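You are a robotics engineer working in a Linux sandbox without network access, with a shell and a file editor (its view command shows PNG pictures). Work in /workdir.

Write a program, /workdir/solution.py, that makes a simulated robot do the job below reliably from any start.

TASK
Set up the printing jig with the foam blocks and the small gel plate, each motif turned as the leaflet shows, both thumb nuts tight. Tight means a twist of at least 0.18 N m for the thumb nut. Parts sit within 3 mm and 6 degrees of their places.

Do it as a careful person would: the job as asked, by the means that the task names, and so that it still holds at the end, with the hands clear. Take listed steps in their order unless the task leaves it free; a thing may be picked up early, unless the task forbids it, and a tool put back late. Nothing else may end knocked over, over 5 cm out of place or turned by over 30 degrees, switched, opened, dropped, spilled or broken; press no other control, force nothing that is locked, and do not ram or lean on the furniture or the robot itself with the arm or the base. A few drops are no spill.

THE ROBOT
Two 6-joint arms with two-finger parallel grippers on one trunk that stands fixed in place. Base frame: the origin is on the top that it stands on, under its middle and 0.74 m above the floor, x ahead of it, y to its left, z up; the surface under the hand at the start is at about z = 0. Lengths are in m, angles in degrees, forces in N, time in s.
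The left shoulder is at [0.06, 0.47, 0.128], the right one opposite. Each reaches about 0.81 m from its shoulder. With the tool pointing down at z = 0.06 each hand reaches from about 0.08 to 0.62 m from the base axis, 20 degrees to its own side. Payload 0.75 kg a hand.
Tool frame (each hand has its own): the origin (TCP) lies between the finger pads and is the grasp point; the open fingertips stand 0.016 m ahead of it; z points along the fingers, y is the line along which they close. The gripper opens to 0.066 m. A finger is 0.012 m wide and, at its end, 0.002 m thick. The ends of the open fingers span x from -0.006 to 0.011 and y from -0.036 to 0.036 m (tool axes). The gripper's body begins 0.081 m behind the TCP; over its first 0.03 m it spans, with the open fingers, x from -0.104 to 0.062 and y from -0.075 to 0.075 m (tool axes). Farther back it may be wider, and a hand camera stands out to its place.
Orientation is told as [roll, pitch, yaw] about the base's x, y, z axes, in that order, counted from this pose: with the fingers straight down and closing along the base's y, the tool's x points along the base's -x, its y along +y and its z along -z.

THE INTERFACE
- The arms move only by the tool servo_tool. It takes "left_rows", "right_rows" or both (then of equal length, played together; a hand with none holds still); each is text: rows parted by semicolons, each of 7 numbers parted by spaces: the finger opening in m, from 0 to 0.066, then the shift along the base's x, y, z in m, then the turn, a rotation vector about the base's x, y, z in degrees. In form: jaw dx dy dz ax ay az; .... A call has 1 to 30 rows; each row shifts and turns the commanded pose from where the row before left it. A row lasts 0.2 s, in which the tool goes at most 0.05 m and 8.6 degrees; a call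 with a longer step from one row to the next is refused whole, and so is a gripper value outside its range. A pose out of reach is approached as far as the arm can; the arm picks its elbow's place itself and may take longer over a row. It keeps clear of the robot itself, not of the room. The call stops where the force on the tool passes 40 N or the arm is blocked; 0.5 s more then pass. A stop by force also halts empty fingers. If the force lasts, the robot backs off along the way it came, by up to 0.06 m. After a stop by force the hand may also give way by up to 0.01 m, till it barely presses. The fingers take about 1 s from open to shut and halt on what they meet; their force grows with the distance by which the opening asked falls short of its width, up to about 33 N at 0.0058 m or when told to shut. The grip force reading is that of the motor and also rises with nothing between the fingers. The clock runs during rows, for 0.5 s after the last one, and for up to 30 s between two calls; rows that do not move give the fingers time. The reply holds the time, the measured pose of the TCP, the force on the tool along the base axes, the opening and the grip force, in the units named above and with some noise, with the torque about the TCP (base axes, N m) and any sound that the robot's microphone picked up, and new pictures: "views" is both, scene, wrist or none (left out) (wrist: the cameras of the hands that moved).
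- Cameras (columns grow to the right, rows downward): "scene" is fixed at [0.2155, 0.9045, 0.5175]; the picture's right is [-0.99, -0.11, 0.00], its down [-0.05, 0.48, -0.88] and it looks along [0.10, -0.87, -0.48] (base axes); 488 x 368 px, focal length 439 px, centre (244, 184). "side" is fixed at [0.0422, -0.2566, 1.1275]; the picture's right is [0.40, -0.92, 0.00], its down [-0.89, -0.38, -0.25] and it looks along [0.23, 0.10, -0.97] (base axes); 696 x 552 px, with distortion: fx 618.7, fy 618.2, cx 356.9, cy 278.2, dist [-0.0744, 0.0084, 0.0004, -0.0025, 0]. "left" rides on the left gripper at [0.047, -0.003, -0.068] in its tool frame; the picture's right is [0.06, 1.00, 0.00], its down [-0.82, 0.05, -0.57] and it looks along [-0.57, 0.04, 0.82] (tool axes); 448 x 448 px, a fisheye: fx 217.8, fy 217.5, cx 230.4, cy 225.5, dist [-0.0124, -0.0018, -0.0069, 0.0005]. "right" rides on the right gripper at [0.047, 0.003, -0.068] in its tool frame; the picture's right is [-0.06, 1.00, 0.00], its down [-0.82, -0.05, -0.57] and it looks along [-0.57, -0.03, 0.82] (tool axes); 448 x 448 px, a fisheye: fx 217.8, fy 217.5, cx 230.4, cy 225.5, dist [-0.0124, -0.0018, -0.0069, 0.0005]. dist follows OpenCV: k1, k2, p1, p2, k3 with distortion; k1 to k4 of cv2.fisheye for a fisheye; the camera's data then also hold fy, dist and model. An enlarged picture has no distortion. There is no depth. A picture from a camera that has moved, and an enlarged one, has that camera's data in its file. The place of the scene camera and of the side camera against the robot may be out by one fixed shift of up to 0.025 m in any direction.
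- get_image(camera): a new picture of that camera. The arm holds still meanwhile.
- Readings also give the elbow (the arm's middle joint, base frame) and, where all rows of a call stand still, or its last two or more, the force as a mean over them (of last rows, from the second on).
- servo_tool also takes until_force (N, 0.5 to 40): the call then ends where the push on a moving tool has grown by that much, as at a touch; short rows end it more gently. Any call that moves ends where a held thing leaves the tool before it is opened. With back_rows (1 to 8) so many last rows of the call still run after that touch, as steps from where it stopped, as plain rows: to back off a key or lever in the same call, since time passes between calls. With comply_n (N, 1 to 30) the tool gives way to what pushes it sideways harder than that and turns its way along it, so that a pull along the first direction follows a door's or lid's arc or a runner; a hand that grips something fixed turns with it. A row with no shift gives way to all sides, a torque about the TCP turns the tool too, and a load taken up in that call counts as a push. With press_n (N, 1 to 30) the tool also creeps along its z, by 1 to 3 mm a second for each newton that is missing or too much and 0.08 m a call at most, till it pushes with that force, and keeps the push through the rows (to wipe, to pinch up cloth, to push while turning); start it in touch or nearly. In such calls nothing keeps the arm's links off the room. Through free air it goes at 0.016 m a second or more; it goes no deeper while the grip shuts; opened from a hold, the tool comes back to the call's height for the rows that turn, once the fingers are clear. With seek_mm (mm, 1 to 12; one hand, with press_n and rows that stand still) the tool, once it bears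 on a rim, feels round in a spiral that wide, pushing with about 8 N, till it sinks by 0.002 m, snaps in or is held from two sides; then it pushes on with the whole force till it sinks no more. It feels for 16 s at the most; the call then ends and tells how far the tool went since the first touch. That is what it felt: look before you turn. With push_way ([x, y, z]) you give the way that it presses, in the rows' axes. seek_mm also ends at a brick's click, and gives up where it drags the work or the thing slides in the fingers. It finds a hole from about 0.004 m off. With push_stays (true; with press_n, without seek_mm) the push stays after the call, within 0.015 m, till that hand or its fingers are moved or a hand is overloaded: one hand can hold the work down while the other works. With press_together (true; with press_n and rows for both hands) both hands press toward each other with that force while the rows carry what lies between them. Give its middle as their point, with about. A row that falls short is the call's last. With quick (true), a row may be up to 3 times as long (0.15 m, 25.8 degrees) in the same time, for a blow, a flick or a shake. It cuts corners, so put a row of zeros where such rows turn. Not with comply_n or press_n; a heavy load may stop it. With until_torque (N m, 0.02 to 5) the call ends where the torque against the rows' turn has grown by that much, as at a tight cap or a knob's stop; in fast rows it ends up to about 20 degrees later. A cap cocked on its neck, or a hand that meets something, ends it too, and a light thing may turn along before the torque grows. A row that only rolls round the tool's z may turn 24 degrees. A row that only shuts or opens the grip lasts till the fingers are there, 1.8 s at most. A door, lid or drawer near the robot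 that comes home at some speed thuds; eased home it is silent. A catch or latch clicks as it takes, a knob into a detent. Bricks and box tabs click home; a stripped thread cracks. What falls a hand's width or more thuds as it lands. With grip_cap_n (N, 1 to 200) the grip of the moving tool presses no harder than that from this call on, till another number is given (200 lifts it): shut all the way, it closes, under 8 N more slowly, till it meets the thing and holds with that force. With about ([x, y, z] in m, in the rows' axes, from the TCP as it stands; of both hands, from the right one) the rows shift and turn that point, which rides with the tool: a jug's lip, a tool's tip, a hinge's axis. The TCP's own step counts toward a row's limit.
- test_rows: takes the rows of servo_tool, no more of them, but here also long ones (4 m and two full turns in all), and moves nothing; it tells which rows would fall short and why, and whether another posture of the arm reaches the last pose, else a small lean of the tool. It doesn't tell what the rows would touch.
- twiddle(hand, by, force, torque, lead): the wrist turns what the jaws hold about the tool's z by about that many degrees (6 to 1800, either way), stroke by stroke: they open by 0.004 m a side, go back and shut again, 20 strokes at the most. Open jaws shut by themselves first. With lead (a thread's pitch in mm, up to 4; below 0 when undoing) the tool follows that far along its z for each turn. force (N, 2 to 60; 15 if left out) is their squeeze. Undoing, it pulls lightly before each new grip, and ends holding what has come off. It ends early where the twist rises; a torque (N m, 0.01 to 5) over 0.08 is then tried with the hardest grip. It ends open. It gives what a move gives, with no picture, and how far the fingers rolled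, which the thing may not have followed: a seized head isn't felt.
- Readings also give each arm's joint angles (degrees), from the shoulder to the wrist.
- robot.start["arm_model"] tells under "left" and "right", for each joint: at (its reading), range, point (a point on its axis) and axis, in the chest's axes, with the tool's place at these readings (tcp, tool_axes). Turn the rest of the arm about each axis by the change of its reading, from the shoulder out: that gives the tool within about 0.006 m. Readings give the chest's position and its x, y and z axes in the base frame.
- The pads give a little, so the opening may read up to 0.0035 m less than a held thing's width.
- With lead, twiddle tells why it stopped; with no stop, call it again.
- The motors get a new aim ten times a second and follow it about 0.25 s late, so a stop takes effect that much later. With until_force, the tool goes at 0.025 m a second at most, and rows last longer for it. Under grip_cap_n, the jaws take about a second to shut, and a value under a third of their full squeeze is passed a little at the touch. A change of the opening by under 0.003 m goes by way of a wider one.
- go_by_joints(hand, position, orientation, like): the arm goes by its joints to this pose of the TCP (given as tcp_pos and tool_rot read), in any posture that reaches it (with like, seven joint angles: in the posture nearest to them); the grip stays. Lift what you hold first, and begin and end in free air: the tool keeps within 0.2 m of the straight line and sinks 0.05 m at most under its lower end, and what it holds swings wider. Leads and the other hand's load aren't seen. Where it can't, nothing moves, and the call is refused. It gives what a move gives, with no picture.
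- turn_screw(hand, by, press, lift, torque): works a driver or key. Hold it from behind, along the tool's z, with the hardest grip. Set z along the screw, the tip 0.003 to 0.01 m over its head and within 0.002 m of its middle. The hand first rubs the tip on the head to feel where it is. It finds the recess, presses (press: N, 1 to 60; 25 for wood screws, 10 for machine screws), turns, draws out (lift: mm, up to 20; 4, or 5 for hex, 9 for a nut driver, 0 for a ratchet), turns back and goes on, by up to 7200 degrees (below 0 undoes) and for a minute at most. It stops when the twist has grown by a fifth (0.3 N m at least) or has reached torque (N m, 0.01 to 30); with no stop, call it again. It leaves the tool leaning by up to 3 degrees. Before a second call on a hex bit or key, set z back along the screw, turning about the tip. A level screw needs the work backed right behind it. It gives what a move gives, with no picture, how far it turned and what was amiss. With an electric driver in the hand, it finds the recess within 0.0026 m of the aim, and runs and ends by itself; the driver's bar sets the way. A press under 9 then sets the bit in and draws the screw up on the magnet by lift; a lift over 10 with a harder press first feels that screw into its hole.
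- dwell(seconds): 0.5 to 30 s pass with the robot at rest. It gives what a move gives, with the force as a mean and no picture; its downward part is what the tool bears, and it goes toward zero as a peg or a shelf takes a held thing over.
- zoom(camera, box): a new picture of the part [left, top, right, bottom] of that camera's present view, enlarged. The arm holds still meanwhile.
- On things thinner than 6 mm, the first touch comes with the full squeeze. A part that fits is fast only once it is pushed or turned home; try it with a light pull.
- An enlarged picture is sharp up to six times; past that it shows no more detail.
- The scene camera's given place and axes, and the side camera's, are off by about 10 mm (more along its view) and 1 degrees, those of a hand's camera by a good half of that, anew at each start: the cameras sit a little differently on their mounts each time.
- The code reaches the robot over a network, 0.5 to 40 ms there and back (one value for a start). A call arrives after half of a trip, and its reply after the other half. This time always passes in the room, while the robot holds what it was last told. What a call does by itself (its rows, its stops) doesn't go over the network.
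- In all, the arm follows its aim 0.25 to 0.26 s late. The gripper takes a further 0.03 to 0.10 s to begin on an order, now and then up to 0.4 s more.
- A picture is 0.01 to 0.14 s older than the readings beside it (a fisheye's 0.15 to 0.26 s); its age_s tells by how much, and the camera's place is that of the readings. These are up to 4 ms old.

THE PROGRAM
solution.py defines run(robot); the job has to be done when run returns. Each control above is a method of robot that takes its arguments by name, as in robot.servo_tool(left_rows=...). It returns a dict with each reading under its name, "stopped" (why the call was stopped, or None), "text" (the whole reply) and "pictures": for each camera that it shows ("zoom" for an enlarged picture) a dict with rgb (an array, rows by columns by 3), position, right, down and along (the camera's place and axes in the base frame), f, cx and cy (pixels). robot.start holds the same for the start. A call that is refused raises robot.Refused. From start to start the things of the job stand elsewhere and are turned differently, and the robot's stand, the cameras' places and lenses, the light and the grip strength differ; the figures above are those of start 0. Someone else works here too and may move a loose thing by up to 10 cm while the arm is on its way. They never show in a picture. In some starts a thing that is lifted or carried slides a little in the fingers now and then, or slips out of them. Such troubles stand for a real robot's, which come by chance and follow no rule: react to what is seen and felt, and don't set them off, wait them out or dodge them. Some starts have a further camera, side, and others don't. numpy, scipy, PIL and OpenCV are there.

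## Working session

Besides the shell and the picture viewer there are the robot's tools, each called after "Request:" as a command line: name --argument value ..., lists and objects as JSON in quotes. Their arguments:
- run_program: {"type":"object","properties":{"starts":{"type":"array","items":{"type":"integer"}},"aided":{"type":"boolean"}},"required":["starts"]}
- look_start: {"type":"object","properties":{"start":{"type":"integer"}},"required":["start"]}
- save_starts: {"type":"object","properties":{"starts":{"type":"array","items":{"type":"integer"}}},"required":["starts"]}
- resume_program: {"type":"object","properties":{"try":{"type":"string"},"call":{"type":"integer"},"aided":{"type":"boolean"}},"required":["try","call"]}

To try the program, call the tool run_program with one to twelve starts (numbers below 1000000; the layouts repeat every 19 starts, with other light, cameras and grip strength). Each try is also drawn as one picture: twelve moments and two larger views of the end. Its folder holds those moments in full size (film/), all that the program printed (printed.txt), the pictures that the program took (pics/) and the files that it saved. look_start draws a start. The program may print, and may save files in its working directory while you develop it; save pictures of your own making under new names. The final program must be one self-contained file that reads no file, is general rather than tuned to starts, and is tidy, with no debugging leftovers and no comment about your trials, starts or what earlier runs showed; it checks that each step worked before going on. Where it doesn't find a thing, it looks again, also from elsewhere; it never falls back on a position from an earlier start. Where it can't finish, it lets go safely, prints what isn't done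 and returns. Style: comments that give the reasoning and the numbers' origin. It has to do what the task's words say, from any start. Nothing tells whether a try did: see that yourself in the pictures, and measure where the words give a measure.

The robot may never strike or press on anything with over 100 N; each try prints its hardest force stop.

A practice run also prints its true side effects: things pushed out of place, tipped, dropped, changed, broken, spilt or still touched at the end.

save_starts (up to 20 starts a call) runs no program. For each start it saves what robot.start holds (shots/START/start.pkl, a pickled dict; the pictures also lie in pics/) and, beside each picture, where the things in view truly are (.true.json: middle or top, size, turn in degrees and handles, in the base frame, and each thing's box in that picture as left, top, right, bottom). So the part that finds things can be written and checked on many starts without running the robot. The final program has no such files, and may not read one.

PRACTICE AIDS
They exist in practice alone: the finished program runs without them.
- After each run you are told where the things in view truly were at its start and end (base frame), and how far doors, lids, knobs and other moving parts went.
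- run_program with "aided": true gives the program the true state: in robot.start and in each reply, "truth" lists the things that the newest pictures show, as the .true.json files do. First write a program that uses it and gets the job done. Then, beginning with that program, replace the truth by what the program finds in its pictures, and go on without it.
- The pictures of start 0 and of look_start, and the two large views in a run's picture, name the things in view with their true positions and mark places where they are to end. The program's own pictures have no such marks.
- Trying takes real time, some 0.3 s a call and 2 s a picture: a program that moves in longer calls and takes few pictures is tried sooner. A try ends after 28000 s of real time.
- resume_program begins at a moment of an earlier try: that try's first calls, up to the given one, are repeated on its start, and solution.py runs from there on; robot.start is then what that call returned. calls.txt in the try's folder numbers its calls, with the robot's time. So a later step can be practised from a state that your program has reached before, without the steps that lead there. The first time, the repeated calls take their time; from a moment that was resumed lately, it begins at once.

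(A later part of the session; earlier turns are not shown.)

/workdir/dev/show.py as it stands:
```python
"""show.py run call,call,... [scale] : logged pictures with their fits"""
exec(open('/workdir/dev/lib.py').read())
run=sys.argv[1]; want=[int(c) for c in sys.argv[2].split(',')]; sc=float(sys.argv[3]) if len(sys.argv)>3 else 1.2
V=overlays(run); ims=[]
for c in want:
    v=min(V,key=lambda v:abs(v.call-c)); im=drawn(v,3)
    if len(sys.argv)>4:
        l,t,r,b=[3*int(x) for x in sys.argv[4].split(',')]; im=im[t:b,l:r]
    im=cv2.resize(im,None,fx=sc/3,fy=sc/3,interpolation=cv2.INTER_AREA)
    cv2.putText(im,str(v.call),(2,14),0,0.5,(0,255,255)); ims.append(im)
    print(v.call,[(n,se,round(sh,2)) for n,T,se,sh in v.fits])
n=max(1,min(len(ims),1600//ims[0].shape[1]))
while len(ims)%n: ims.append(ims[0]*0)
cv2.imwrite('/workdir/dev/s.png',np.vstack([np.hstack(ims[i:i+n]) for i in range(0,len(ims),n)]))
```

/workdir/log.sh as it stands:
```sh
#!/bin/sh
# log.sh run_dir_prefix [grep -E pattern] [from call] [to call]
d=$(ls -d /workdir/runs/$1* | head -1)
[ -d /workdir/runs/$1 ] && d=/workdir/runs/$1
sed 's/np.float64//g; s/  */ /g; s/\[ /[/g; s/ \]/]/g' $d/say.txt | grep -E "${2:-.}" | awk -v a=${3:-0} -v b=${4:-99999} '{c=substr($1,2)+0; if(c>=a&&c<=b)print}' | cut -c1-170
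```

```bash
cd /workdir; cat src/75_fitting.py
```

```text
# ---------------------------------------------------------------- fitting the parts into the jig

# Each part's place in the jig (mm), in the leaflet's order: blocks row by row from the studs, bar, gel, frame, nuts.
SEATS = {'tree': (-18.4, 29.2, 10.5), 'heart': (-58.5, 29.2, 10.5), 'fish': (-18.4, -10.9, 10.5),
         'house': (-58.5, -10.9, 10.5), 'boat': (-18.4, -51, 10.5), 'moon': (-58.5, -51, 10.5),
         'bar': (-86.4, -11, 10.5), 'gel': (58.5, -11, 3.5), 'frame': (0, 0, 8),
         'nut': (80, 72, 24), 'other nut': (-80, 72, 24)}

# The ways in, as (x, y, z in mm from the seat, lean about x and y in degrees). The pockets leave 0.7 mm of play,
# less than the arm's tremor; so each part comes in with room to spare and is pushed against its neighbours or the
# walls. The arm is soft: a command 3 mm beyond them presses with about 1 N.
WALL_WAY = ((-3, -3, 24), (-3, -3, 6), (-3, 3, 6), (4, 2, 6), (2, 2, -2))
ROW_WAY = ((-3, -3, 24), (-3, -3, 13.5), (-3, 3, 13.5), (-3, 3, 5), (4, 1, 5), (2, 0, -2))
NOOK_WAY = ((-3, -3, 24), (-3, -3, 13.5), (-3, 3, 13.5), (4, 2.5, 13.5), (2, 2, -2))
WAYS_IN = {'tree': WALL_WAY, 'heart': WALL_WAY, 'fish': WALL_WAY, 'house': NOOK_WAY, 'boat': ROW_WAY, 'moon': NOOK_WAY,
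           'bar': ((-4, 0, 24), (-4, 0, 13.5), (4, 0, 13.5), (2, 0, -2)),
           # The gel plate dips one corner into its pocket, then that whole long edge. It goes on in a zigzag, as it
           # would jam like a drawer if it kept rubbing on one end wall.
           'gel': ((-4, -4, 22, -2.5, 6), (-4, -4, 11.5, -2.5, 6), (-4, 4, 11.5, -2.5, 6), (-4, 3, 8, 0, 6),
                   (6, -2.5, 8.5, 0, 6), (6, 3, 8.5, 0, 6), (5, 0, 2.5, 0, 3.5), (2, 0, -2))}

# Points of each part's top (mm) at which a finger presses it home and feels how high it lies.
TOUCH_POINTS = {'bar': ((0, -45, 0), (0, 45, 0)), 'gel': ((0, -45, 8.5), (0, 45, 8.5)),
                'frame': ((-57, 72, 0), (57, 72, 0), (16, -55, 0)), **{name: ((0, 0, 2),) for name in BLOCKS}}

START_OF_THREAD = 6 * MM  # how far over its seat a nut rests on the stud's tip
# Right over its stud, a held nut hides it. These steps back and aside (mm) show it, if the arm reaches them.
STUD_VIEWS = ((16, 0), (24, 0), (32, 0), (20, 0), (8, 20), (8, -20), (0, 22), (0, -22), (-6, 24), (-6, -24))
# The nut's hole takes the stud from about 1 mm off. Each try aims elsewhere (mm, tool axes), most of all along the
# camera's view, as a picture tells distances least well.
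STUD_AIMS = ((-0.7, 0), (-1.4, 0), (0, 0), (-1.4, 1), (-1.4, -1), (-2.4, 0), (0, 1), (0, -1), (1, 0), (-0.7, 0))
# Twists on a nut (N m). Seated, it takes 0.0065 more for each degree. TIGHT is the 0.18 asked for, with a margin
# for the reading's noise of 0.04; the fingers begin to slip at about 0.3.
DRAGGING, TIGHT = 0.07, 0.26


def waypoint(x, y, z, about_x=0, about_y=0):
    return pose(rx(about_x * DEG) @ ry(about_y * DEG), np.array([x, y, z]) * MM)


class Job(Worker):
    def seat(self, part):
        return self.scene.jig.T @ shift(*np.array(SEATS[part.name]) * MM)

    def misplacement(self, part, T):
        """The twist from the part's seat to its pose T."""
        return untwist(inv(self.seat(part)) @ part.turned_like(T, self.seat(part)))

    def find_jig(self, arm, view):
        """Take the jig's pose from this picture, or else from higher up. Tells whether hand and jig are as they were."""
        scene, jig, before = self.scene, self.scene.jig, self.scene.jig.T
        scene.put(jig, flat(*before[:2, 3], JIG_Z, yaw_of(before)))
        if scene.locate(view, jig, spread(0.7, 1, 2.5, 1.5)):
            return np.linalg.norm((jig.T - before)[:2, 3]) < 8 * MM
        for _ in range(2):
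            self.lift(arm, 60 * MM)
            if scene.locate(arm.look(), jig):
                return False
        self.free_hand()
        self.seek(jig, jig.T[:2, 3])
        raise Setback('the jig was not where it had been')

    def poke(self, *points):
        """Lead the end of the shut fingers down to the first point and on through the others, and up again.

        The points are in the jig's frame and may lie within what is touched. Returns where the end got to."""
        jig, options = self.scene.jig.T, []
        for arm in self.arms:
            for turn in range(0, 360, 90):
                for pitch in (0, -12, 12, -25, 25):
                    R = jig[:3, :3] @ rz(turn * DEG) @ DOWN @ ry(pitch * DEG)
                    poses = [pose(R, p - R @ TIP) for p in apply(jig, points)]
                    poses = [arm.over(poses[0], 34 * MM)] + poses
                    if all(map(arm.reaches, poses)) and self.scene.arm_room(arm, poses[0], 0) > 0:
                        turning = np.linalg.norm(rotvec(R.T @ arm.tool[:3, :3]))
                        options.append((abs(pitch) + 40 * (arm not in self.busy) + 5 * turning, arm, poses))
        if not options:
            raise Setback('no hand reaches into the jig')
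        _, arm, poses = min(options, key=lambda o: o[0])
        self.use(arm)
        self.travel(arm, poses[0], 0)
        for T in poses[1:]:
            arm.go(T, pace=5 * MM, free=False)
        end = apply(inv(jig) @ arm.tool, TIP) - 5 * MM * abs(arm.tool[2, 0]) * UP  # pitched, a corner touches first
        say('  poke', np.array(points[-1]) / MM, '->', end / MM)  #DBG
        self.lift(arm, 20 * MM)
        return end

    def press_home(self, part):
        """Press on a part's top. Returns by how much it stays too high."""
        points = (np.array(TOUCH_POINTS[part.name]) + SEATS[part.name]) * MM
        return max(self.poke(p - 6 * MM * UP)[2] - p[2] for p in points)

    def nudge(self, part, side):
        """Push a part to its seat from one side, given as an axis of the jig."""
        half = np.abs(side) @ part.shape.high
        edge = apply(inv(self.scene.jig.T) @ part.turned_like(part.T, self.seat(part)), half * side - 5 * MM * UP)
        end = np.array(SEATS[part.name]) * MM + half * side
        self.poke(edge + 10 * MM * side, np.r_[end[:2], edge[2]])

    def wiggle(self, T, radius):
        """Rub the held part round its pose T in a circle, rocking it about the vertical, so that it finds its way in."""
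        circle = [flat(radius * np.cos(a), radius * np.sin(a), 0, 0.4 * DEG * radius / MM * np.sin(2 * a))
                  for a in np.arange(0, 361, 30) * DEG]
        self.held.arm.follow([T @ step @ self.held.G for step in circle + [np.eye(4)]], free=False)

    def held_height(self):
        return self.misplacement(self.held.part, self.held.carried())[5]

    def take_aim(self, step):
        """Bring the held part to this step from its seat, and see there how it sits and where the jig stands."""
        grasp, arm, part = self.held, self.held.arm, self.held.part
        for _ in range(3):
            self.travel(arm, self.seat(part) @ step @ grasp.G)
            view = arm.look()
            self.check_hold(view)
            self.find_jig(arm, view)
            off = untwist(inv(self.seat(part) @ step) @ grasp.carried())
            if np.linalg.norm(off[3:]) < 6 * MM and np.linalg.norm(off[:3]) < 3 * DEG:
                return
        self.travel(arm, self.seat(part) @ step @ grasp.G)

    def lead_in(self, turn):
        """Lead the held part along its way in. Returns how far over its seat the fingers let it get."""
        grasp, arm, part = self.held, self.held.arm, self.held.part
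        way = [waypoint(*point) @ turn for point in WAYS_IN[part.name]]
        self.take_aim(way[0])
        seat = self.seat(part)
        drop = grasp.drop(seat @ turn, 9.5 * MM)
        if drop == np.inf:
            raise Setback(f'the {part.name} sits too deep in the fingers')
        for T in way[1:]:
            arm.go(seat @ raised(T, max(0, drop - 5 * MM - T[2, 3]) if drop else 0) @ grasp.G, pace=4 * MM, free=False)
            e = untwist(inv(seat) @ grasp.carried() @ inv(turn))  #DBG
            say('  at', T[:3, 3] / MM, '->', e[3:] / MM, e[:3] / DEG, 'drop', drop / MM)  #DBG
        return drop

    def insert(self, turn):
        """Put the held part into its seat, as deep as the fingers let it, and let it go."""
        for _ in range(4):
            deep_enough = self.lead_in(turn) + 3 * MM
            for radius in (1.5 * MM, 2.5 * MM, 3.5 * MM):
                if self.held_height() > deep_enough:
                    say('  wiggle', self.held_height() / MM)  #DBG
                    self.wiggle(raised(self.seat(self.held.part) @ turn, self.held_height() - 6 * MM), radius)
            if self.held_height() < deep_enough:
                break
        self.let_go(self.held.arm, self.held.width + 4 * MM)

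    def hang_frame(self):
        """Lead the held frame down over both studs, and let it go.

        Its holes leave 0.5 mm of play, and both at once are hard to hit. So the hole under the camera is dipped by
        3 mm and set on its stud; then the frame is swung about that stud till the other hole drops on too."""
        grasp, arm, part = self.held, self.held.arm, self.held.part
        side = np.sign(grasp.G[0, 0])
        hole = shift(side * STUDS[1][0] * MM, STUDS[1][1] * MM, -PLATE)

        def tool(seat, height, swing=0.0, dip=1.2):
            about_hole = hole @ pose(rz(swing * DEG) @ ry(side * dip * DEG)) @ inv(hole)
            return seat @ shift(z=height * MM) @ about_hole @ grasp.G

        for x, y, swing in ((0, 0, 0.6), (0, 0, 1.2), (1, 0, 1.2), (-1, 0, 1.2), (0, 1, 1.2), (0, -1, 1.2), (0, 0, 1.8)):
            # Right over it, the frame would hide too much of the jig.
            asides = [waypoint(*xy, 26) for xy in ((-35, -40), (0, -40), (-35, 0), (0, -20), (0, 0))]
            self.take_aim(next((step for step, T in ((step, self.seat(part) @ step @ grasp.G) for step in asides)
                                if arm.reaches(T) and self.room_at(arm, T) > 10 * MM), asides[-1]))
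            seat = self.seat(part) @ shift(x * MM, y * MM)
            arm.go(tool(seat, 25), pace=12 * MM)
            arm.go(tool(seat, 19.5), pace=3 * MM)
            aim = arm.settle(tool(seat, 19.5), 0.7 * MM, (inv(grasp.G) @ hole)[:3, 3])
            seat = aim @ inv(tool(seat, 19.5)) @ seat
            at = lambda: untwist(inv(self.seat(part) @ hole) @ grasp.carried() @ hole)[[3, 4, 5, 0, 1, 2]] / ([MM] * 3 + [DEG] * 3)  #DBG
            w0 = at()  #DBG
            arm.go(tool(seat, 10.5), pace=2.5 * MM, free=False)  # a harder push would tilt it in the fingers
            w1 = at()  #DBG
            arm.follow([tool(seat, 10.5, swing * np.sin(a)) for a in np.linspace(0, 2 * np.pi, 25)], free=False)
            w2 = at()  #DBG
            arm.go(tool(seat, 5, dip=0), pace=2.5 * MM, free=False)
            say('HANG', x, y, w0, w1, w2, at(), self.held_height() / MM)  #DBG
            if self.held_height() < 9 * MM:
                arm.go(tool(seat, -6, dip=0), pace=4 * MM, free=False)
                say('  hung', at())  #DBG
                if self.held_height() < 6 * MM:  # else a window has caught on a block
                    return self.let_go(arm, grasp.width + 8 * MM)
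            arm.go(tool(seat, 26, dip=0), pace=4 * MM, free=False)
        raise Setback('the frame does not find its studs')

    def bed(self, part):
        """Check that a part sits in its place, and help it in if it nearly does. Tells whether it sits."""
        for attempt in range(4):
            arm = self.busy[0]
            if attempt:
                self.lift(arm, 20 * MM, OPEN)
            view = arm.look()
            found = self.scene.locate(view, part)
            if part.name != 'frame':  # which hides the jig
                self.find_jig(arm, view)
            if not found:
                self.seek(part, part.T[:2, 3])
            below = min(0, self.misplacement(part, part.T)[5])
            if found:  # it can't lie below its seat: the picture has then misjudged how far away it is
                ray = part.T[:3, 3] - view.eye[:3, 3]
                part.T = shift(*(-below * ray / min(ray[2], -0.6 * np.linalg.norm(ray)))) @ part.T
            off = self.misplacement(part, part.T)
            say('PLACED', part.name, off[3:] / MM, off[:3] / DEG)  #DBG
            aside, high, tilt = np.abs(off[3:5]).max(), off[5], np.linalg.norm(off[:2])
            # The sunken bar's height is hard to see; a block that tilts much is wedged, and pushing makes that worse.
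            if (aside > 16 * MM or high > (22 if part.name == 'bar' else 16) * MM or abs(off[2]) > 15 * DEG
                    or tilt > (10 if part.name in BLOCKS else 35) * DEG):
                return False
            # Blocks and the frame show their poses well; with one stud in its hole, the frame would tilt by 2.5 degrees.
            level = tilt < (4 if part.name in BLOCKS else 1.4) * DEG and abs(off[2]) < 4 * DEG
            if part.name not in ('bar', 'gel') and level and aside < 2.5 * MM and high < 3 * MM:
                return True
            # The others fill their places, so for them the height tells all.
            if aside < (2.5 if part.name in BLOCKS else 6) * MM and abs(off[2]) < 4 * DEG:
                high = self.press_home(part)
                if high < 2.2 * MM:
                    return high > -3.5 * MM  # else the finger met nothing
            if part.name == 'frame':  # it hangs on the studs, or lies beside them
                return False
            # Push from the side that stands out or rides up.
            lean = off[3:5] + 20 * MM * np.array([-off[1], off[0]])
            self.nudge(part, np.eye(3)[np.abs(lean).argmax()] * np.sign(lean[np.abs(lean).argmax()]))
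        return False

    def sight_stud(self, turn):
        """The held nut's seat, from one picture of nut and stud: the jig's pose gives it to a millimetre only."""
        grasp, arm, part = self.held, self.held.arm, self.held.part

        def vantage(back, aside):
            T = arm.over(raised(self.seat(part) @ turn, 14 * MM) @ grasp.G, 6 * MM)
            return shift(*(np.array([-back, aside]) * MM @ unit(T[:3, :2].T * (1, 1, 0)))) @ T

        steps = [step for step in STUD_VIEWS if arm.reaches(vantage(*step)) and self.room_at(arm, vantage(*step)) > 4 * MM]
        for step in steps[:4] or [(0, 0)]:
            self.travel(arm, vantage(*step))
            view = arm.look()
            self.check_hold(view)
            if apply(grasp.G, TIP)[2] > -3.5 * MM:
                raise Setback(f'the {part.name} has slid to the ends of the fingers')
            if not self.find_jig(arm, view):
                continue
            found = fit_around(view, STUD, self.seat(part), spread(0.1, 0.1, 1.5, 0.3), 3, [(NUT, part.T)])
            say('stud', found.seen, found.share, self.misplacement(part, found.T)[3:] / MM)  #DBG
            log('stud', self.seat(part), (found.T, found.seen, found.share))  #DBG
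            if found.seen > 15 and found.share > 0.55:
                return found.T
        return self.seat(part)

    def comes_loose(self, rise=5 * MM):
        """Whether a light pull lifts the held nut by more than rise. If not, the thread has it, and it is let go.

        Of the pull of 7 mm, a loose nut follows 4 or more; a fast one, which lifts the jig's corner, mostly under 2."""
        arm, before = self.held.arm, self.held.arm.tool
        arm.go(raised(before, 7 * MM), pace=3 * MM, free=False)
        say('pull', (arm.tool - before)[2, 3] / MM, 'w', arm.width / MM)  #DBG
        if arm.tool[2, 3] - before[2, 3] > rise or arm.width < self.held.width - 6 * MM:
            return True
        arm.go(before, pace=3 * MM, free=False)
        self.let_go(arm, self.held.width + 12 * MM)
        return False

    def set_on_stud(self):
        """Set the held nut on its stud, start the thread, and let it go."""
        grasp, arm, part = self.held, self.held.arm, self.held.part
        turns = grasp.stroke(self.seat(part))
        if len(turns) < 12:
            raise Setback(f'the hand has no room to turn the {part.name}')
        for attempt, (x, y) in enumerate(STUD_AIMS):
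            seat = self.sight_stud(turns[3])
            seat0 = seat  #DBG
            seat = shift(*((seat @ turns[3] @ grasp.G)[:3, :2] @ (x * MM, y * MM))) @ seat
            over = raised(seat @ turns[3], START_OF_THREAD + 4.5 * MM) @ grasp.G
            arm.go(arm.over(over, 5 * MM), over, pace=6 * MM)
            over = arm.settle(over, 0.8 * MM, TIP)
            w0 = ((grasp.carried() - seat0)[:3, 3] @ arm.tool[:3, :3] * (1, 1, -1)) / MM  #DBG
            arm.go(raised(over, -7.5 * MM), pace=3 * MM, free=False)
            w1 = ((grasp.carried() - seat0)[:3, 3] @ arm.tool[:3, :3] * (1, 1, -1)) / MM  #DBG
            self.turn_nut(grasp, seat, turns[3:], START_OF_THREAD)
            w2 = ((grasp.carried() - seat0)[:3, 3] @ arm.tool[:3, :3] * (1, 1, -1)) / MM  #DBG
            say('ON STUD', x, y, w0, w1, w2)  #DBG
            # A nut that is let go too soon falls off, so the test is strict at first. In case the thread
            # has it after all, the nut is turned back, a little beyond where it began, before it is lifted.
            if not self.comes_loose((2.7 + 0.2 * attempt) * MM):
                return
            arm.follow([raised(seat @ T, START_OF_THREAD + 4 * MM) @ grasp.G for T in turns[::2][::-1]], free=False)
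        raise Setback(f'the {part.name} does not find its stud')

    def turn_nut(self, grasp, seat, turns, height):
        """One stroke with the fingers on the nut, which is that far over its seat. Tells whether it got tight."""
        arm = grasp.arm
        # The command keeps 3 mm under the nut, which sinks 1 mm a turn: that light push starts the thread.
        poses = [raised(seat @ T, height - 3 * MM - i * MM / 90) @ grasp.G for i, T in enumerate(turns)]
        i, twists = 0, [0, 0]
        while i < len(poses) - 1:
            # The twist is read every 24 degrees, and every 4 once the nut drags.
            before, i = i, min(i + (1 if twists[-1] > DRAGGING else 6), len(poses) - 1)
            arm.follow(poses[i:before:-2][::-1], free=False, rest=0)
            arm.roll_torques.append(arm.roll_torque)
            twists.append(arm.roll_torque - np.median(arm.roll_torques))  # most readings are of friction alone
            (twists[-1] > DRAGGING or i % 42 == 0) and say('  turn', 4 * i, 'M %.3f net %.3f' % (arm.roll_torque, twists[-1]), 'q5', arm.q[5] / DEG, self.misplacement(grasp.part, grasp.carried())[3:] / MM, arm.width / MM)  #DBG
            # The second test is for a weak grip, which slips round the nut before it gives the full twist.
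            if np.mean(twists[-2:]) > TIGHT or np.median(([0] * 9 + twists)[-9:]) > 0.8 * TIGHT:
                return True
        return False

    def nut_height(self, grasp, turn, height):
        """How far a nut, last that far over its seat, stands over it now; None if it is not on its stud."""
        arm, part, scene = grasp.arm, grasp.part, self.scene
        self.use(arm)
        self.travel(arm, arm.over(raised(self.seat(part) @ turn, height) @ grasp.G, HOVER), OPEN)
        view = arm.look()
        if not self.find_jig(arm, view):
            raise Setback('the jig had to be found anew')
        # On its stud it can only rise or sink, so a poorer fit will do than anywhere else.
        found = part.refine(view, raised(self.seat(part), height), spread(1, 1, 1, 2), scene.others(part))
        log('locate', part.name, part.T, (found.T, found.seen, found.share))  #DBG
        part.T = found.T
        if found.share < 0.55 or found.seen < 25 or np.linalg.norm(self.misplacement(part, part.T)[3:5]) > 3 * MM:
            self.seek(part, part.T[:2, 3])
        off = self.misplacement(part, part.T)
        say('NUT', found.seen, found.share, off[3:] / MM, off[:2] / DEG, 'expected', height / MM)  #DBG
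        return off[5] if np.linalg.norm(off[3:5]) < 6 * MM else None

    def screw(self, part):
        """Turn a nut on its stud till it is tight. Tells whether it is; if not, it is to be put on anew."""
        strokes = {g: g.stroke(raised(self.seat(part), 4 * MM))
                   for g in all_grasps(self.scene, self.arms, part, turns=(0,))}
        grasp = max(strokes, key=lambda g: len(strokes[g]) - 0.15 * g.cost - g.blame() + 5 * (g.arm in self.busy))
        self.chosen, turns = grasp, strokes[grasp]
        say('screw', grasp.label, 4 * len(turns))  #DBG
        arm, opening = grasp.arm, grasp.width + 12 * MM
        height, tight, turned = np.clip(self.misplacement(part, part.T)[5], 0, START_OF_THREAD), False, 0
        while turns and turned < 12:  # the thread has 6 turns
            height = self.nut_height(grasp, turns[-1 if tight else 0], height)
            if height is None or (turned > 4 and height > START_OF_THREAD - 1.5 * MM):
                return False  # it fell off, or the thread does not take
            if tight:
                if height < 2.5 * MM:
                    return True
                break
            part.T = raised(self.seat(part) @ turns[0], height)
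            self.use(arm)
            self.travel(arm, arm.over(part.T @ grasp.G, HOVER), OPEN)
            turned += len(turns) / 90
            with suppress(Setback):  # the next stroke makes up for one that fails
                self.close_on(grasp, opening)
                tight = self.turn_nut(grasp, self.seat(part), turns, height)
                height = max(0, height - len(turns) / 90 * MM)
            self.let_go(arm, opening)
        raise Setback(f'the {part.name} does not come down on the frame')

    def bring(self, part):
        """Pick a part up and take it to its place, or to where it can be gripped for that. Tells which."""
        way = [waypoint(x, y, 0, *lean) for x, y, _, *lean in WAYS_IN.get(part.name, ())]
        target, final = self.pick(part, self.seat(part), way)
        if part.name in NUTS and np.linalg.norm((part.T - self.seat(part))[:2, 3]) < 15 * MM and not self.comes_loose():
            return True
        if not final:
            self.set_down(target)
        elif part.name in NUTS:
            self.set_on_stud()
        elif part.name == 'frame':
            self.hang_frame()
        else:
            self.insert(inv(self.seat(part)) @ target)
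        return final

    def fit_part(self, part):
        scene, reason, astray, patience = self.scene, 'it does not go in', True, 16
        while True:
            if patience <= 0:
                raise Setback(reason)
            self.chosen, patience = None, patience - 1
            try:
                self.free_hand()
                if astray or part.T is None or np.abs(self.misplacement(part, part.T)[3:]).max() > 16 * MM:
                    astray = False  # if it slips on the way, it may well fall into its place
                    if not self.bring(part):
                        astray = True
                        continue
                if self.screw(part) if part.name in NUTS else self.bed(part):
                    break
                astray = True
            except Setback as trouble:
                reason, patience = trouble, patience - 5 * isinstance(trouble, Lost)
                say('SETBACK', trouble)  #DBG
                if isinstance(trouble, Cramped):
                    with suppress(Setback):
                        self.rake(part)
            part.failed += [self.chosen] if self.chosen else []
        scene.fitted.append(part)
        part.T = flat(*part.T[:2, 3], self.seat(part)[2, 3], yaw_of(part.T))
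        if part.name in ('bar', 'gel', 'frame'):
            scene.lock()
```

```bash
cd /workdir; cat src/15_setback.py src/60_scene.py src/90_main.py; cat src/50_parts.py
```

```text
class Setback(Exception):
    """A step didn't work out; the caller looks again and tries anew."""


class Lost(Setback):
    """A search of the whole table has not found a thing."""


class Cramped(Setback):
    """The fingers have no room to grip a thing where it lies."""



# ---------------------------------------------------------------- the scene

TIP = np.array([3.5, 0, 16]) * MM  # the middle of the fingers' ends, in the tool frame


def finger_points():
    """Points over the lower part of a finger. It is 2 mm thick at its end and flares outward by 24 degrees."""
    return np.array([(x, y, 16 - up) for up in (0, 4, 8, 14, 22, 32, 45)
                     for x in np.linspace(-2 - 0.37 * up, 9.5 + 0.2 * up, 4) for y in (0.1 * up, 2.2 + 0.44 * up)]) * MM


FINGER_POINTS = finger_points()
# The fingers' carriages, the camera, the gripper's body and the wrist, each with 6 mm to spare.
HAND_POINTS = np.vstack([grid(np.array(box) * MM + (-6 * MM, 6 * MM), 30 * MM) for box in (
    ((-26, 25), (-60, 60), (-75, -41)), ((30, 72), (-22, 22), (-90, -60)),
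    ((-104, 62), (-75, 75), (-111, -81)), ((-40, 40), (-40, 40), (-240, -130)))])


def foot(P):
    """The place under the middle of a body's points."""
    return np.r_[P[:, :2].mean(0), P[:, 2].min()]


def around(T, reach):
    return T[0, 3] - reach, T[0, 3] + reach, T[1, 3] - reach, T[1, 3] + reach


class Scene:
    """What is known of where things are."""

    def __init__(self):
        self.parts = make_parts()
        self.jig = self.parts['jig']
        self.fitted = []  # the parts that sit in the jig
        self.set_board((0.42, 0.0))

    def set_board(self, middle):
        self.board, self.fixed = np.array(middle), fixtures(middle)

    def others(self, *but):
        return self.fixed + [(p.shape, p.T) for p in self.parts.values() if p.T is not None and p not in but]

    def ground(self, P):
        return BOARD_Z * (np.abs(P[..., :2] - self.board) < (0.27, 0.46)).all(-1)

    def grounds(self, part, near):
        """The heights at which a part may lie about there: on the board, or on the jig and what sits in it."""
        if part is self.jig or np.linalg.norm(near - self.jig.T[:2, 3]) > 0.2:
            return (BOARD_Z,)
        return BOARD_Z, JIG_Z - 6 * MM, JIG_Z + 10 * MM

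    def room_beside(self, P, *but):
        """How far, up to 25 mm, the points stay from everything on the table."""
        least = 25 * MM
        for shape, T in self.others(*but):
            local = apply(inv(T), P)
            near = ((local > shape.low - 25 * MM) & (local < shape.high + 25 * MM)).all(1)
            if near.any():
                least = min(least, shape.distance(local[near]).min())
        return least

    def room(self, P, *but):
        return min((P[:, 2] - self.ground(P)).min(), self.room_beside(P, *but))

    def arm_room(self, arm, T, opening, *but):
        """The room that an arm has at a tool pose. Besides the hand, the upper arm's end may come
        close to the right wall, and the forearm's back to the robot's pole."""
        q = joints_at(arm.hand, T)
        upper_end = SHOULDER[arm.hand] + rz(q[0]) @ ry(q[1]) @ (0, 0, UPPER_ARM[2])
        forearm = np.linspace(chain(arm.hand, q)[0], apply(T, (0, 0, -HAND)), 7)
        hand = apply(T, np.vstack(both_fingers(FINGER_POINTS, opening) + [HAND_POINTS]))
        return self.room(np.vstack([hand, upper_end - (0, 0.055, 0), forearm - (0.035, 0, 0)]), *but)

    def put(self, part, T):
        """Note a part's pose; what sits in the jig goes along with it."""
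        if part is self.jig and part.T is not None:
            for other in self.fitted:
                other.T = other.T if other.T is None else T @ inv(part.T) @ other.T
        part.T = T

    def lock(self):
        """From now on the fitted parts count as parts of the jig, and so help to find it."""
        jig = self.jig
        for part in self.fitted:
            if part.T is not None:
                jig.shape, part.T = jig.shape.joined(part.shape, np.array(SEATS[part.name]) * MM), None
            if part.name == 'frame':  # it covers the jig, which is from then on recognised by it
                jig.colour, jig.marks, jig.period, jig.outline = part.colour, part.marks, part.period, part.outline
                jig.postures, jig.good = [shift(z=-PLATE)], part.good

    def locate(self, view, part, doubt=spread(4, 3, 3, 3)):
        """Find a part where it was, or as far off as somebody may have moved it. Tells whether it is found."""
        others = self.others(part)
        found = part.refine(view, part.T, doubt, others)
        # A nut in shadow on the grey table shows poorly, but bare ground bears out less than 0.4 of its edges.
        believed = found.share > (0.48 if part.name in NUTS else part.good) and found.seen > min(0.4 * part.whole, 45)
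        fits = [found] if believed and not part.mistaken(view, found.T, others) else []
        if not fits or found.share < part.good + 0.08 or part.name in (*NUTS, 'bar'):  # these may have tumbled
            say('  doubt', part.name, found.seen, found.share)  #DBG
            fits += part.search(view, around(part.T, 0.13), others, self.grounds(part, part.T[:2, 3]))
        found = max(fits, key=lambda f: f.merit, default=None)
        log('locate', part.name, part.T, found and (found.T, found.seen, found.share))  #DBG
        if found:
            self.put(part, found.T)
        return found is not None

    def review(self, view, part):
        """See what lies close to a part now; it may have been moved there from up to 0.1 m away."""
        for other in self.parts.values():
            near = part.size + other.size + 0.02
            if other not in [part, self.jig] + self.fitted and (
                    other.T is None or np.linalg.norm((other.T - part.T)[:2, 3]) < near + 0.11):
                for found in other.search(view, around(part.T, near), self.others(other), count=1):
                    if found.share > other.good + 0.1:
                        say('review found', other.name, found.T[:3, 3] / MM, found.share, other.T is not None and other.T[:3, 3] / MM)  #DBG
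                        other.T = found.T


def run(robot):
    job = Job(robot)
    job = Job(Counted(robot))  #DBG
    try:
        job.survey()
        for name in SEATS:
            dump(job)  #DBG
            job.fit_part(job.scene.parts[name])
    except Exception as trouble:  # whatever it was, the hands must still let go and get clear
        say(traceback.format_exc())  #DBG
        missing = [name for name in SEATS if job.scene.parts[name] not in job.scene.fitted]
        print(f'Not done: {", ".join(missing)}. Stopped at the {missing[0]}: {trouble}.')
    try:
        job.finish()
    except (Setback, robot.Refused) as trouble:
        print(f'The hands could not be parked: {trouble}.')
    say('END')  #DBG


# ---------------------------------------------------------------- finding the parts

WORK_AREA = (0.03, 0.64, -0.66, 0.62)  # where on the table the things may lie


def halo(outline, inner, outer):
    """Marks for match: nothing of the colour in a ring round the outline. The gap is for the sides that show."""
    outline = np.array(outline, float)
    half = np.abs(outline).max(0)
    return [(outline * (1 + outer / half), -1), (outline * (1 + inner / half), 0), (outline, 1)]


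def resting(shape, R):
    """The pose of a shape that lies turned by R on the plane z = 0, its middle over the origin."""
    P = shape.points(4 * MM) @ R.T
    return pose(R, -np.r_[(P.min(0) + P.max(0))[:2] / 2, P[:, 2].min()])


class Part:
    """A loose thing. T is its last known pose, or None; failed are the grasps that did not get it home.

    It looks the same after a turn by period; postures are the ways to lie that a rough look can't tell
    apart; a fit must be borne out by the share good of its edges."""

    def __init__(self, name, shape, colour, marks, cell, period, postures=(np.eye(3),), good=0.6, outline=None):
        self.name, self.shape, self.colour, self.marks, self.cell = name, shape, colour, marks, cell * MM
        self.period, self.good, self.outline = period * DEG, good, outline
        self.postures = [shift(z=shape.low[2]) @ resting(shape, R) for R in postures]
        self.size = np.linalg.norm(marks[2][0], axis=1).max() * MM
        self.hull, self.T, self.failed = shape.points(15 * MM), None, []
        self.absent = []  # places where it was believed to be, and then was not
        self.whole = len(shape.edges(np.array([0.05, 0.05, 0.2]))[0])  # its edge points, when nothing hides it

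    def turned_like(self, T, model):
        """Of the poses in which the part looks as it does at T, the one that is turned most like model."""
        R = T[:3, :3].T @ model[:3, :3]
        turn = np.arctan2(R[1, 0] - R[0, 1], R[0, 0] + R[1, 1])
        return T @ pose(rz(round(turn / self.period) * self.period if self.period else turn))

    def candidates(self, view, area, ground, count):
        """Flat poses on that ground where the picture has a patch of this part's colour and form."""
        steps = max(1, round(self.period * self.size / (2 * self.cell)))
        found = match(view, likeness(view, self.colour), self.marks, area, ground - self.shape.low[2], self.cell,
                      np.arange(steps) * self.period / steps, count)
        return [T for score, T in found if score > 0.25]

    def refine(self, view, T, doubt, others, tries=3):
        width = np.clip(doubt[3] * view.focal[0] / np.linalg.norm(T[:3, 3] - view.eye[:3, 3]), 1.5, 9)
        found = fit_around(view, self.shape, T, doubt, width, others, tries)
        if self.name == 'bar' and tilt_of(found.T) > 45 * DEG:
            found.merit *= 0.87  # half hidden in its slot, it looks the same either way; in the open, a fifth better
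        return found

    def search(self, view, area, others, grounds=(BOARD_Z,), doubt=spread(5, 4, 4, 4), count=2):
        """All fits that are to be believed in an area, the best first."""
        fits = []
        for T in [T for ground in grounds for T in self.candidates(view, area, ground, count)]:
            if any(shape is self.shape and np.linalg.norm((T - place)[:2, 3]) < 22 * MM for shape, place in others):
                continue  # that is its twin
            if self.outline:
                T = fit_around(view, self.outline, T, doubt, 8, others, 4).T
            fits.append(max((self.refine(view, T @ posture, spread(2, 1, 2, 3) if self.outline else doubt, others,
                                         3 if len(self.postures) < 5 or posture[2, 2] > 0.9 else 1)
                             for posture in self.postures), key=lambda f: f.merit))
            log('search', self.name, fits[-1].T, fits[-1].seen, fits[-1].share)  #DBG
        believed = [f for f in fits if f.share > self.good and f.seen > 0.4 * self.whole]
        return sorted((f for f in believed if not self.mistaken(view, f.T, others)), key=lambda f: -f.merit)

    def mistaken(self, view, T, others):
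        """Whether a fit is of something else: the bar's empty slot has the bar's edges, and its end looks like a nut."""
        if self.name == 'bar':
            uv = view.pixels(apply(T, np.linspace((0, -50, -3), (0, 50, -3), 21)[None] * MM))
            return 2 * ((view.sample(view.cue('wood'), uv) > 0.35) & view.shows(uv)).sum() > view.shows(uv).sum()
        return self.name in NUTS and any(shape.distance(apply(inv(place) @ T, [(0, 0, -5 * MM)]))[0] < 2 * MM
                                         for shape, place in others)


def make_parts():
    plate = halo(rectangle(-110, 110, -91, 91), 6, 25)
    windows = [(rectangle(*(np.array(w) + (5, -5, 5, -5))), -1) for w in WINDOWS]
    quarters = [rz(turn * DEG) for turn in (0, 90, 180, 270)]
    # A nut stands on its collar or its top, or lies on its rim, or leans on rim and collar.
    tumbles = [np.eye(3), rx(np.pi)]
    tumbles += [rz(turn * DEG) @ rx(tilt * DEG) for tilt in (90, 45) for turn in range(0, 360, 30)]
    parts = [Part('jig', JIG, 'wood', plate, 6, 180, quarters[::2], 0.62, JIG_OUTLINE),
             Part('frame', FRAME, 'frame', plate + windows, 5, 360, good=0.55, outline=FRAME_OUTLINE),
             Part('bar', BAR, 'dark', halo(rectangle(-8, 8, -59, 59), 12, 24), 2.5, 180, (np.eye(3), ry(90 * DEG))),
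             Part('gel', GEL, 'gel', halo(rectangle(-28, 28, -60, 60), 9, 22), 3, 180, good=0.5)]
    parts += [Part(name, BLOCKS[name], name, halo(rectangle(-20, 20, -20, 20), 2, 9) + [(m, -1) for m in MOTIFS[name]],
                   1.5, 360, quarters) for name in BLOCKS]
    parts += [Part(name, NUT, 'dark', halo(circle(0, 0, 11), 9, 17), 2, 0, tumbles, 0.65) for name in NUTS]
    return {part.name: part for part in parts}


def board_colour(view):
    """Seen from above, most of the work area is the white board or the grey table."""
    uv = view.pixels(ground_grid((0.2, 0.47, -0.42, 0.42), BOARD_Z, 0.01))
    colours = view.sample(view.rgb, uv, cv2.INTER_LINEAR)[view.shows(uv)].astype(float) + 1
    return np.median(colours / colours.mean(1, keepdims=True), 0)


def find_board(views):
    """The middle of the board (0.54 by 0.92 m), from the step in brightness at its near and side edges."""
    cell, area, half = 2 * MM, (0.1, 0.46, -0.6, 0.6), 4
    ground = ground_grid(area, BOARD_Z, cell)
    steps, weights = np.zeros((2, 2) + ground.shape[:2])
    for view in views:
        uv = view.pixels(ground)
        light = np.log(view.sample(view.light, uv, cv2.INTER_LINEAR) + 0.05)
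        plain = view.shows(uv) & (light > -1.2)
        plain &= np.linalg.norm(view.sample(view.chroma, uv, cv2.INTER_LINEAR), axis=2) < 0.06
        for k, axis in enumerate((1, 0)):
            # Every place counts once, as its closest pictures show it; no part may lie in the step.
            weight = (np.all([np.roll(plain, n, axis) for n in (-half, half)], 0)
                      / np.linalg.norm(ground - view.eye[:3, 3], axis=2) ** 4)
            steps[k] += weight * np.clip(np.roll(light, -half, axis) - np.roll(light, half, axis), -0.2, 0.2)
            weights[k] += weight
    steps /= weights + 1
    span, rim = round(0.92 / cell), 3 * half
    near, sides = (np.convolve(s, np.ones(2 * half + 1), 'same')[rim:-rim] for s in (steps[0].sum(0), steps[1].sum(1)))
    return np.array([area[0] + (rim + near[:75].argmax()) * cell + 0.27,
                     area[2] + (rim + (sides[:-span] - sides[span:]).argmax()) * cell + 0.46])


def fixtures(board):
    """What stands fixed, as shapes with poses: the robot's pole and feet; and, placed from the board's middle,
    the walls on the right and behind, the two rails for the frame, and the leaflet on its stand."""
    robot = Shape([], [(-50, 50, -50, 50, 0, 70), (-25, 25, -25, 25, 0, 1100)]
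                  + [(60 - r, 60 + r, y - r, y + r, 0, top) for y in (-470, 470) for r, top in ((98, 25), (55, 100))])
    walls = Shape([], [(-900, 400, -800, -600, 0, 900), (277, 400, -800, 900, 0, 900)])
    rails = Shape([], [(-172, 0, y - 6, y + 6, 0, 14) for y in (-144, -358)])
    leaflet = Shape([], [(0, 20, -210, 210, 0, 330)])
    return [(robot, np.eye(4)), (walls, shift(*board)), (rails, shift(*board)),
            (leaflet, shift(*board) @ pose(ry(36 * DEG), (0.052, 0, BOARD_Z)))]
```

```bash
cd /workdir; ./log.sh 043_start108 '.' 170 330 | cut -c1-200 | head -120; cat dev/mirage.py | head -60
```

```text
[170 352s p48] sought gel []
[172 354s p49] sought gel []
[174 357s p50] sought gel []
[176 360s p51] sought gel []
[178 362s p52] sought gel []
[180 365s p53] sought gel []
[182 368s p54] sought gel [0.53]
[182 368s p54] spot gel 1 [302.69 493.46 17.7] 159 0 0.53
[182 368s p54] plan gel ('left', 270, 30, 10.5) 10.14 True
[184 372s p55] seen gel [1.96 0.77 0.69] [-0.69 -1.5 2.55] tilt 2.57 z 20.24 0.07
[187 377s p55] grip [0.39 -0.95 -1.17] width 55.80
[190 388s p56] SETBACK the gel slipped out of the fingers
[193 396s p57] sought gel [0.5 0.5 0.12]
[193 396s p57] spot gel 3 [302.27 -31.85 39.78] 91 10 0.50
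[195 398s p58] sought gel [0.43 0.29 0.09]
[195 398s p58] spot gel 3 [302.14 -30.97 38.7] 91 12 0.43
[195 398s p58] SETBACK no grasp gets at the gel
[197 402s p59] sought gel [0.41 0.27 0.12]
[197 402s p59] spot gel 3 [302.29 -31.9 38.12] 91 7 0.41
[197 402s p59] SETBACK no grasp gets at the gel
[199 405s p60] sought gel [0.4 0.27 0.1]
[199 405s p60] spot gel 3 [301.11 -31.74 37.34] 92 12 0.40
[199 405s p60] SETBACK no grasp gets at the gel
[201 409s p61] sought gel [0.45 0.25 0.04]
[201 409s p61] spot gel 3 [301.76 -32.57 36.87] 91 10 0.45
[201 409s p61] SETBACK no grasp gets at the gel
[203 412s p62] sought gel [0.44 0.27 0.1]
[203 412s p62] spot gel 3 [301.86 -33.19 35.66] 91 11 0.44
[203 412s p62] SETBACK no grasp gets at the gel
[205 416s p63] sought gel [0.46 0.43 0.12]
[205 416s p63] spot gel 3 [302.27 -30.67 40.17] 90 13 0.46
[205 416s p63] SETBACK no grasp gets at the gel
[207 419s p64] sought gel [0.48 0.44 0.11]
[207 419s p64] spot gel 3 [302.08 -30.34 39.65] 91 14 0.48
[207 419s p64] SETBACK no grasp gets at the gel
[209 423s p65] sought gel [0.32 0.25]
[209 423s p65] spot gel 2 [302.24 -31.48 37.84] 91 11 0.32
[209 423s p65] SETBACK no grasp gets at the gel
[211 426s p66] sought gel [0.45 0.27 -0.01]
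[211 426s p66] spot gel 3 [302.27 -30.48 39.11] 91 13 0.45
[211 426s p66] SETBACK no grasp gets at the gel
[213 430s p67] sought gel [0.43 0.3 0.1]
[213 430s p67] spot gel 3 [302.16 -32.08 37.96] 91 7 0.43
[213 430s p67] SETBACK no grasp gets at the gel
[215 433s p68] sought gel [0.43 0.14 0.24]
[215 433s p68] spot gel 3 [301.46 -31.87 37.52] 92 10 0.43
[215 433s p68] SETBACK no grasp gets at the gel
[217 437s p69] sought gel [0.43 0.25 0.06]
[217 437s p69] spot gel 3 [302.12 -31.62 38.41] 91 7 0.43
[217 437s p69] SETBACK no grasp gets at the gel
[219 440s p70] sought gel [0.41 0.26 0.04]
[219 440s p70] spot gel 3 [302.06 -31.74 38.37] 91 7 0.41
[219 440s p70] SETBACK no grasp gets at the gel
[221 443s p71] sought gel [0.44 0.25]
[221 443s p71] spot gel 2 [301.77 -32.5 36.83] 91 9 0.44
[221 443s p71] SETBACK no grasp gets at the gel
[223 447s p72] sought gel [0.45 0.29 0.06]
[223 447s p72] spot gel 3 [302.04 -32.69 36.67] 91 10 0.45
[223 447s p72] SETBACK no grasp gets at the gel
[223 447s p72] Traceback (most recent call last):
[224 452s p72] END
exec(open('/workdir/dev/lib.py').read())
import re
def say(*a): pass
def scene_at(run,call):
    fs=sorted(((int(re.search(r'_(\d+)\.pkl',f)[1]),f) for f in glob.glob(f'/workdir/runs/{run}/state_*.pkl')))
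    f=[f for c,f in fs if c<=call][-1]
    S=pickle.load(open(f,'rb')); sc=Scene(); sc.set_board(S['board'])
    for n,T in S['parts'].items(): sc.parts[n].T=T
    sc.fitted=[sc.parts[n] for n in S['fitted']]
    if 'bar' in S['fitted']:
        allf=sc.fitted; sc.fitted=[p for p in allf if p.name not in NUTS]
        for p in sc.fitted: p.T=np.eye(4)
        sc.lock(); sc.fitted=allf
    return sc
if __name__=='__main__':
  for run in sys.argv[1:]:
    V={v.call:v for v in views(run)}
    for l in open(f'/workdir/runs/{run}/say.txt'):
        m=re.match(r'\[(\d+) \S+ \S+ spot (nut|other nut|bar) (\d)',l)
        if not m or int(m[1])<50 or m[3]=='0': continue
        c=int(m[1]); sc=scene_at(run,c); part=sc.parts[m[2]]; v=V.get(c)
        if v is None: continue
        aim=apply(v.arm.tool,(0.015,0,0.14))[:2]
        for f in part.search(v,WORK_AREA,sc.others(part),sc.grounds(part,aim),count=6):
            H=apply(f.T,part.hull)
            fl=sc.room(foot(H)[None],part); pen=sc.room(H,part); d=np.linalg.norm(f.T[:3,3]-v.eye[:3,3])
            print(run,c,m[2],(f.T[:3,3]/MM).round(),'tilt',round(tilt_of(f.T)/DEG),'seen',f.seen,'share %.2f dist %.2f float %.0f room %.0f score %.2f'%(f.share,d,fl/MM,pen/MM,f.share-d-12*abs(fl)),flush=True)
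```

```bash
cd /workdir; sed -n 95,184p src/20_shapes.py; python3 dev/show.py 043_start108 193,195 1.5
```

```text
    def hides(self, P, eye, grown):
        """Which of the points this part, grown by so much, hides from eye (all in its frame)."""
        ray = (eye - P)[:, None]
        ray = np.where(np.abs(ray) < 1e-9, 1e-9, ray)
        a = (self.boxes[:, :, 0] - grown - P[:, None]) / ray
        b = (self.boxes[:, :, 1] + grown - P[:, None]) / ray
        enter, leave = np.minimum(a, b).max(2), np.maximum(a, b).min(2)
        return ((enter < leave) & (leave > 0) & (enter < 1)).any(1)

    def distance(self, P):
        """Distance of points (in its frame) from the part; negative inside it."""
        d = np.maximum(self.boxes[:, :, 0] - P[:, None], P[:, None] - self.boxes[:, :, 1])
        return (np.linalg.norm(np.maximum(d, 0), axis=2) + np.minimum(d.max(2), 0)).min(1)

    def points(self, step=12 * MM):
        """A grid of points over the part's boxes."""
        return np.vstack([grid(box, step) for box in self.boxes])


def grid(box, step):
    axes = [np.linspace(a, b, int(np.ceil((b - a) / step)) + 1) for a, b in box]
    return np.stack(np.meshgrid(*axes), -1).reshape(-1, 3)


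BOARD_Z = 6 * MM             # the work board's top over the table
JIG_Z = BOARD_Z + 22 * MM    # the jig's top
BIG = (-94.8, 1.75, -71.35, 49.4)
SMALL = (30.15, 86.85, -71.35, 49.4)
STUDS = ((-80, 72), (80, 72))
STUD_TOP = 16 * MM
BLOCK_TOP = 12.5 * MM        # the seated blocks' motifs
PLATE = 8 * MM               # the frame's thickness

JIG = Shape(
    [Prism(rectangle(-110, 110, -91, 91), -15, 0, 6, creases=True)]
    + [Prism(rectangle(*p), -9, 0, 4, hole=True, creases=True) for p in (BIG, SMALL)],
    [(-110, 110, -91, 91, -22, -9), (-110, 110, -91, BIG[2], -9, 0), (-110, 110, BIG[3], 91, -9, 0),
     (-110, BIG[0], -91, 91, -9, 0), (BIG[1], SMALL[0], -91, 91, -9, 0), (SMALL[1], 110, -91, 91, -9, 0)]
    + [(x - 3, x + 3, y - 3, y + 3, 0, 16) for x, y in STUDS])
JIG_OUTLINE = Shape([Prism(rectangle(-110, 110, -91, 91), -15, 0, 6, 'wood')], [(-110, 110, -91, 91, -15, 0)])

# The frame's origin is in the middle of its plate's top face; its windows are 2 mm wider than the pockets.
WINDOWS = ((-97.0, 3.6, -73.5, 51.4), (28.0, 88.9, -73.5, 51.4))
FRAME_BOXES = [(-110, 110, -91, -73.5, -8, 0), (-110, 110, 51.4, 91, -8, 0), (-110, -97, -91, 91, -8, 0),
               (3.6, 28, -91, 91, -8, 0), (88.9, 110, -91, 91, -8, 0), (-35, 35, 63, 77, 0, 18)]
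FRAME = Shape(
    [Prism(rectangle(-110, 110, -91, 91), -8, 0, 5, creases=True),
     Prism(rectangle(-35, 35, 63, 77), 0, 18, 4, 'frame', reverse=True, radius=0.5)]
    + [Prism(rectangle(*w), -8, 0, 5, hole=True, creases=True) for w in WINDOWS]
    + [Prism(circle(x, y, 3.55, 10), -8, 0, 4, hole=True, creases=True, foot=False) for x, y in STUDS], FRAME_BOXES)
FRAME_OUTLINE = Shape(
    [Prism(rectangle(-110, 110, -91, 91), -8, 0, 6, 'frame')]
    + [Prism(rectangle(*w), -8, 0, 6, 'frame', reverse=True, hole=True) for w in WINDOWS], FRAME_BOXES)

# The motifs, upright as on the leaflet: black on house and boat, else white.
# A block's origin is in the middle of its coloured sheet.
MOTIFS = {
    'heart': [mirrored([(0, -14.3), (12.8, 0.4), (14.0, 2.6), (14.3, 4.9), (13.2, 9.0), (11.4, 10.7), (9.5, 11.9),
                        (6.8, 12.2), (4.1, 11.5), (1.2, 9.1), (0, 6.9)])],
    'tree': [mirrored([(0, -15.1), (3.1, -15.1), (3.1, -9.1), (14.1, -9.1), (5.2, 2.0), (9.2, 2.0), (0, 15.2)])],
    'house': [mirrored([(0, -4.1), (2.7, -4.1), (2.7, -14.2), (10.3, -14.2), (10.3, 1.1), (15.2, 1.1), (0, 15.2)])],
    'fish': [turned(mirrored([(0, -15.2), (9.1, -15.2), (2.6, -7.1), (6.9, -2.3), (8.1, 0.7), (8.6, 4.9), (8.0, 7.7),
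                              (6.5, 10.9), (4.1, 13.6), (0, 16.1)]))],
    'moon': [turned(mirrored([(0, -12.5), (4.7, -11.7), (8.8, -9.7), (11.6, -6.8), (13.5, -3.8), (14.5, 0), (14.6, 3.9),
                              (13.8, 6.8), (12.0, 10.5), (10.4, 6.3), (8.7, 3.3), (5.1, 0.3), (0, -0.8)]))],
    'boat': [[(-9.2, -13.8), (9.2, -13.8), (15.1, -5.9), (-15.1, -5.9)], [(-8.0, -3.9), (11.0, -3.9), (-8.0, 15.1)]],
}
BLOCKS = {name: Shape([Prism(rectangle(-19.4, 19.4, -19.4, 19.4), -1.8, 0, 2.5, name)]
                      + [Prism(m, 0, 2, 2.5, 'dark', reverse=name not in ('house', 'boat')) for m in motif],
                      [(-20, 20, -20, 20, -20, 0)])
          for name, motif in MOTIFS.items()}

# The bar's origin is in the middle of its top; the gel plate's is on its green carrier, under the clear gel.
BAR = Shape([Prism(rectangle(-7.55, 7.55, -59, 59), -20, 0, 2.5, 'soot', uprights=True, radius=1.5)],
            [(-8, 8, -59, 59, -20, 0)])
GEL = Shape([Prism(rectangle(-27.7, 27.7, -60, 60), -13, 0, 3, 'gel', uprights=True, radius=1.4),
             Prism(rectangle(-27.1, 27.1, -60.2, 60.2), 0, 8.4, 3, foot=False, radius=4.6)],
            [(-28, 28, -60, 60, -13, 8.5)], clear=True)

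# The nut's origin is in the middle of its knob's top; the brass collar is below the knob.
NUTS = ('nut', 'other nut')
NUT = Shape([Prism(circle(0, 0, 12.6), -10, 0, 2.5, 'soot', uprights=True),
             Prism(circle(0, 0, 3.2, 12), -16, 0, 2.5, hole=True, creases=True, foot=False),
             Prism(circle(0, 0, 6.5, 16), -16, -10, 2.5, 'brass', uprights=True)],
            [(-12, 12, -7, 7, -10, 0), (-7, 7, -12, 12, -10, 0), (-10, 10, -10, 10, -10, 0), (-5, 5, -5, 5, -16, -10)])

# The part of a stud that stands out of the frame, seen from the origin of its seated nut.
STUD = Shape([Prism(circle(0, 0, 3, 20), -16, -8, 1, 'frame', reverse=True, foot=False, uprights=True, radius=0.8)],
             [(-2, 2, -2, 2, -16, -8)])
193 []
195 []
```

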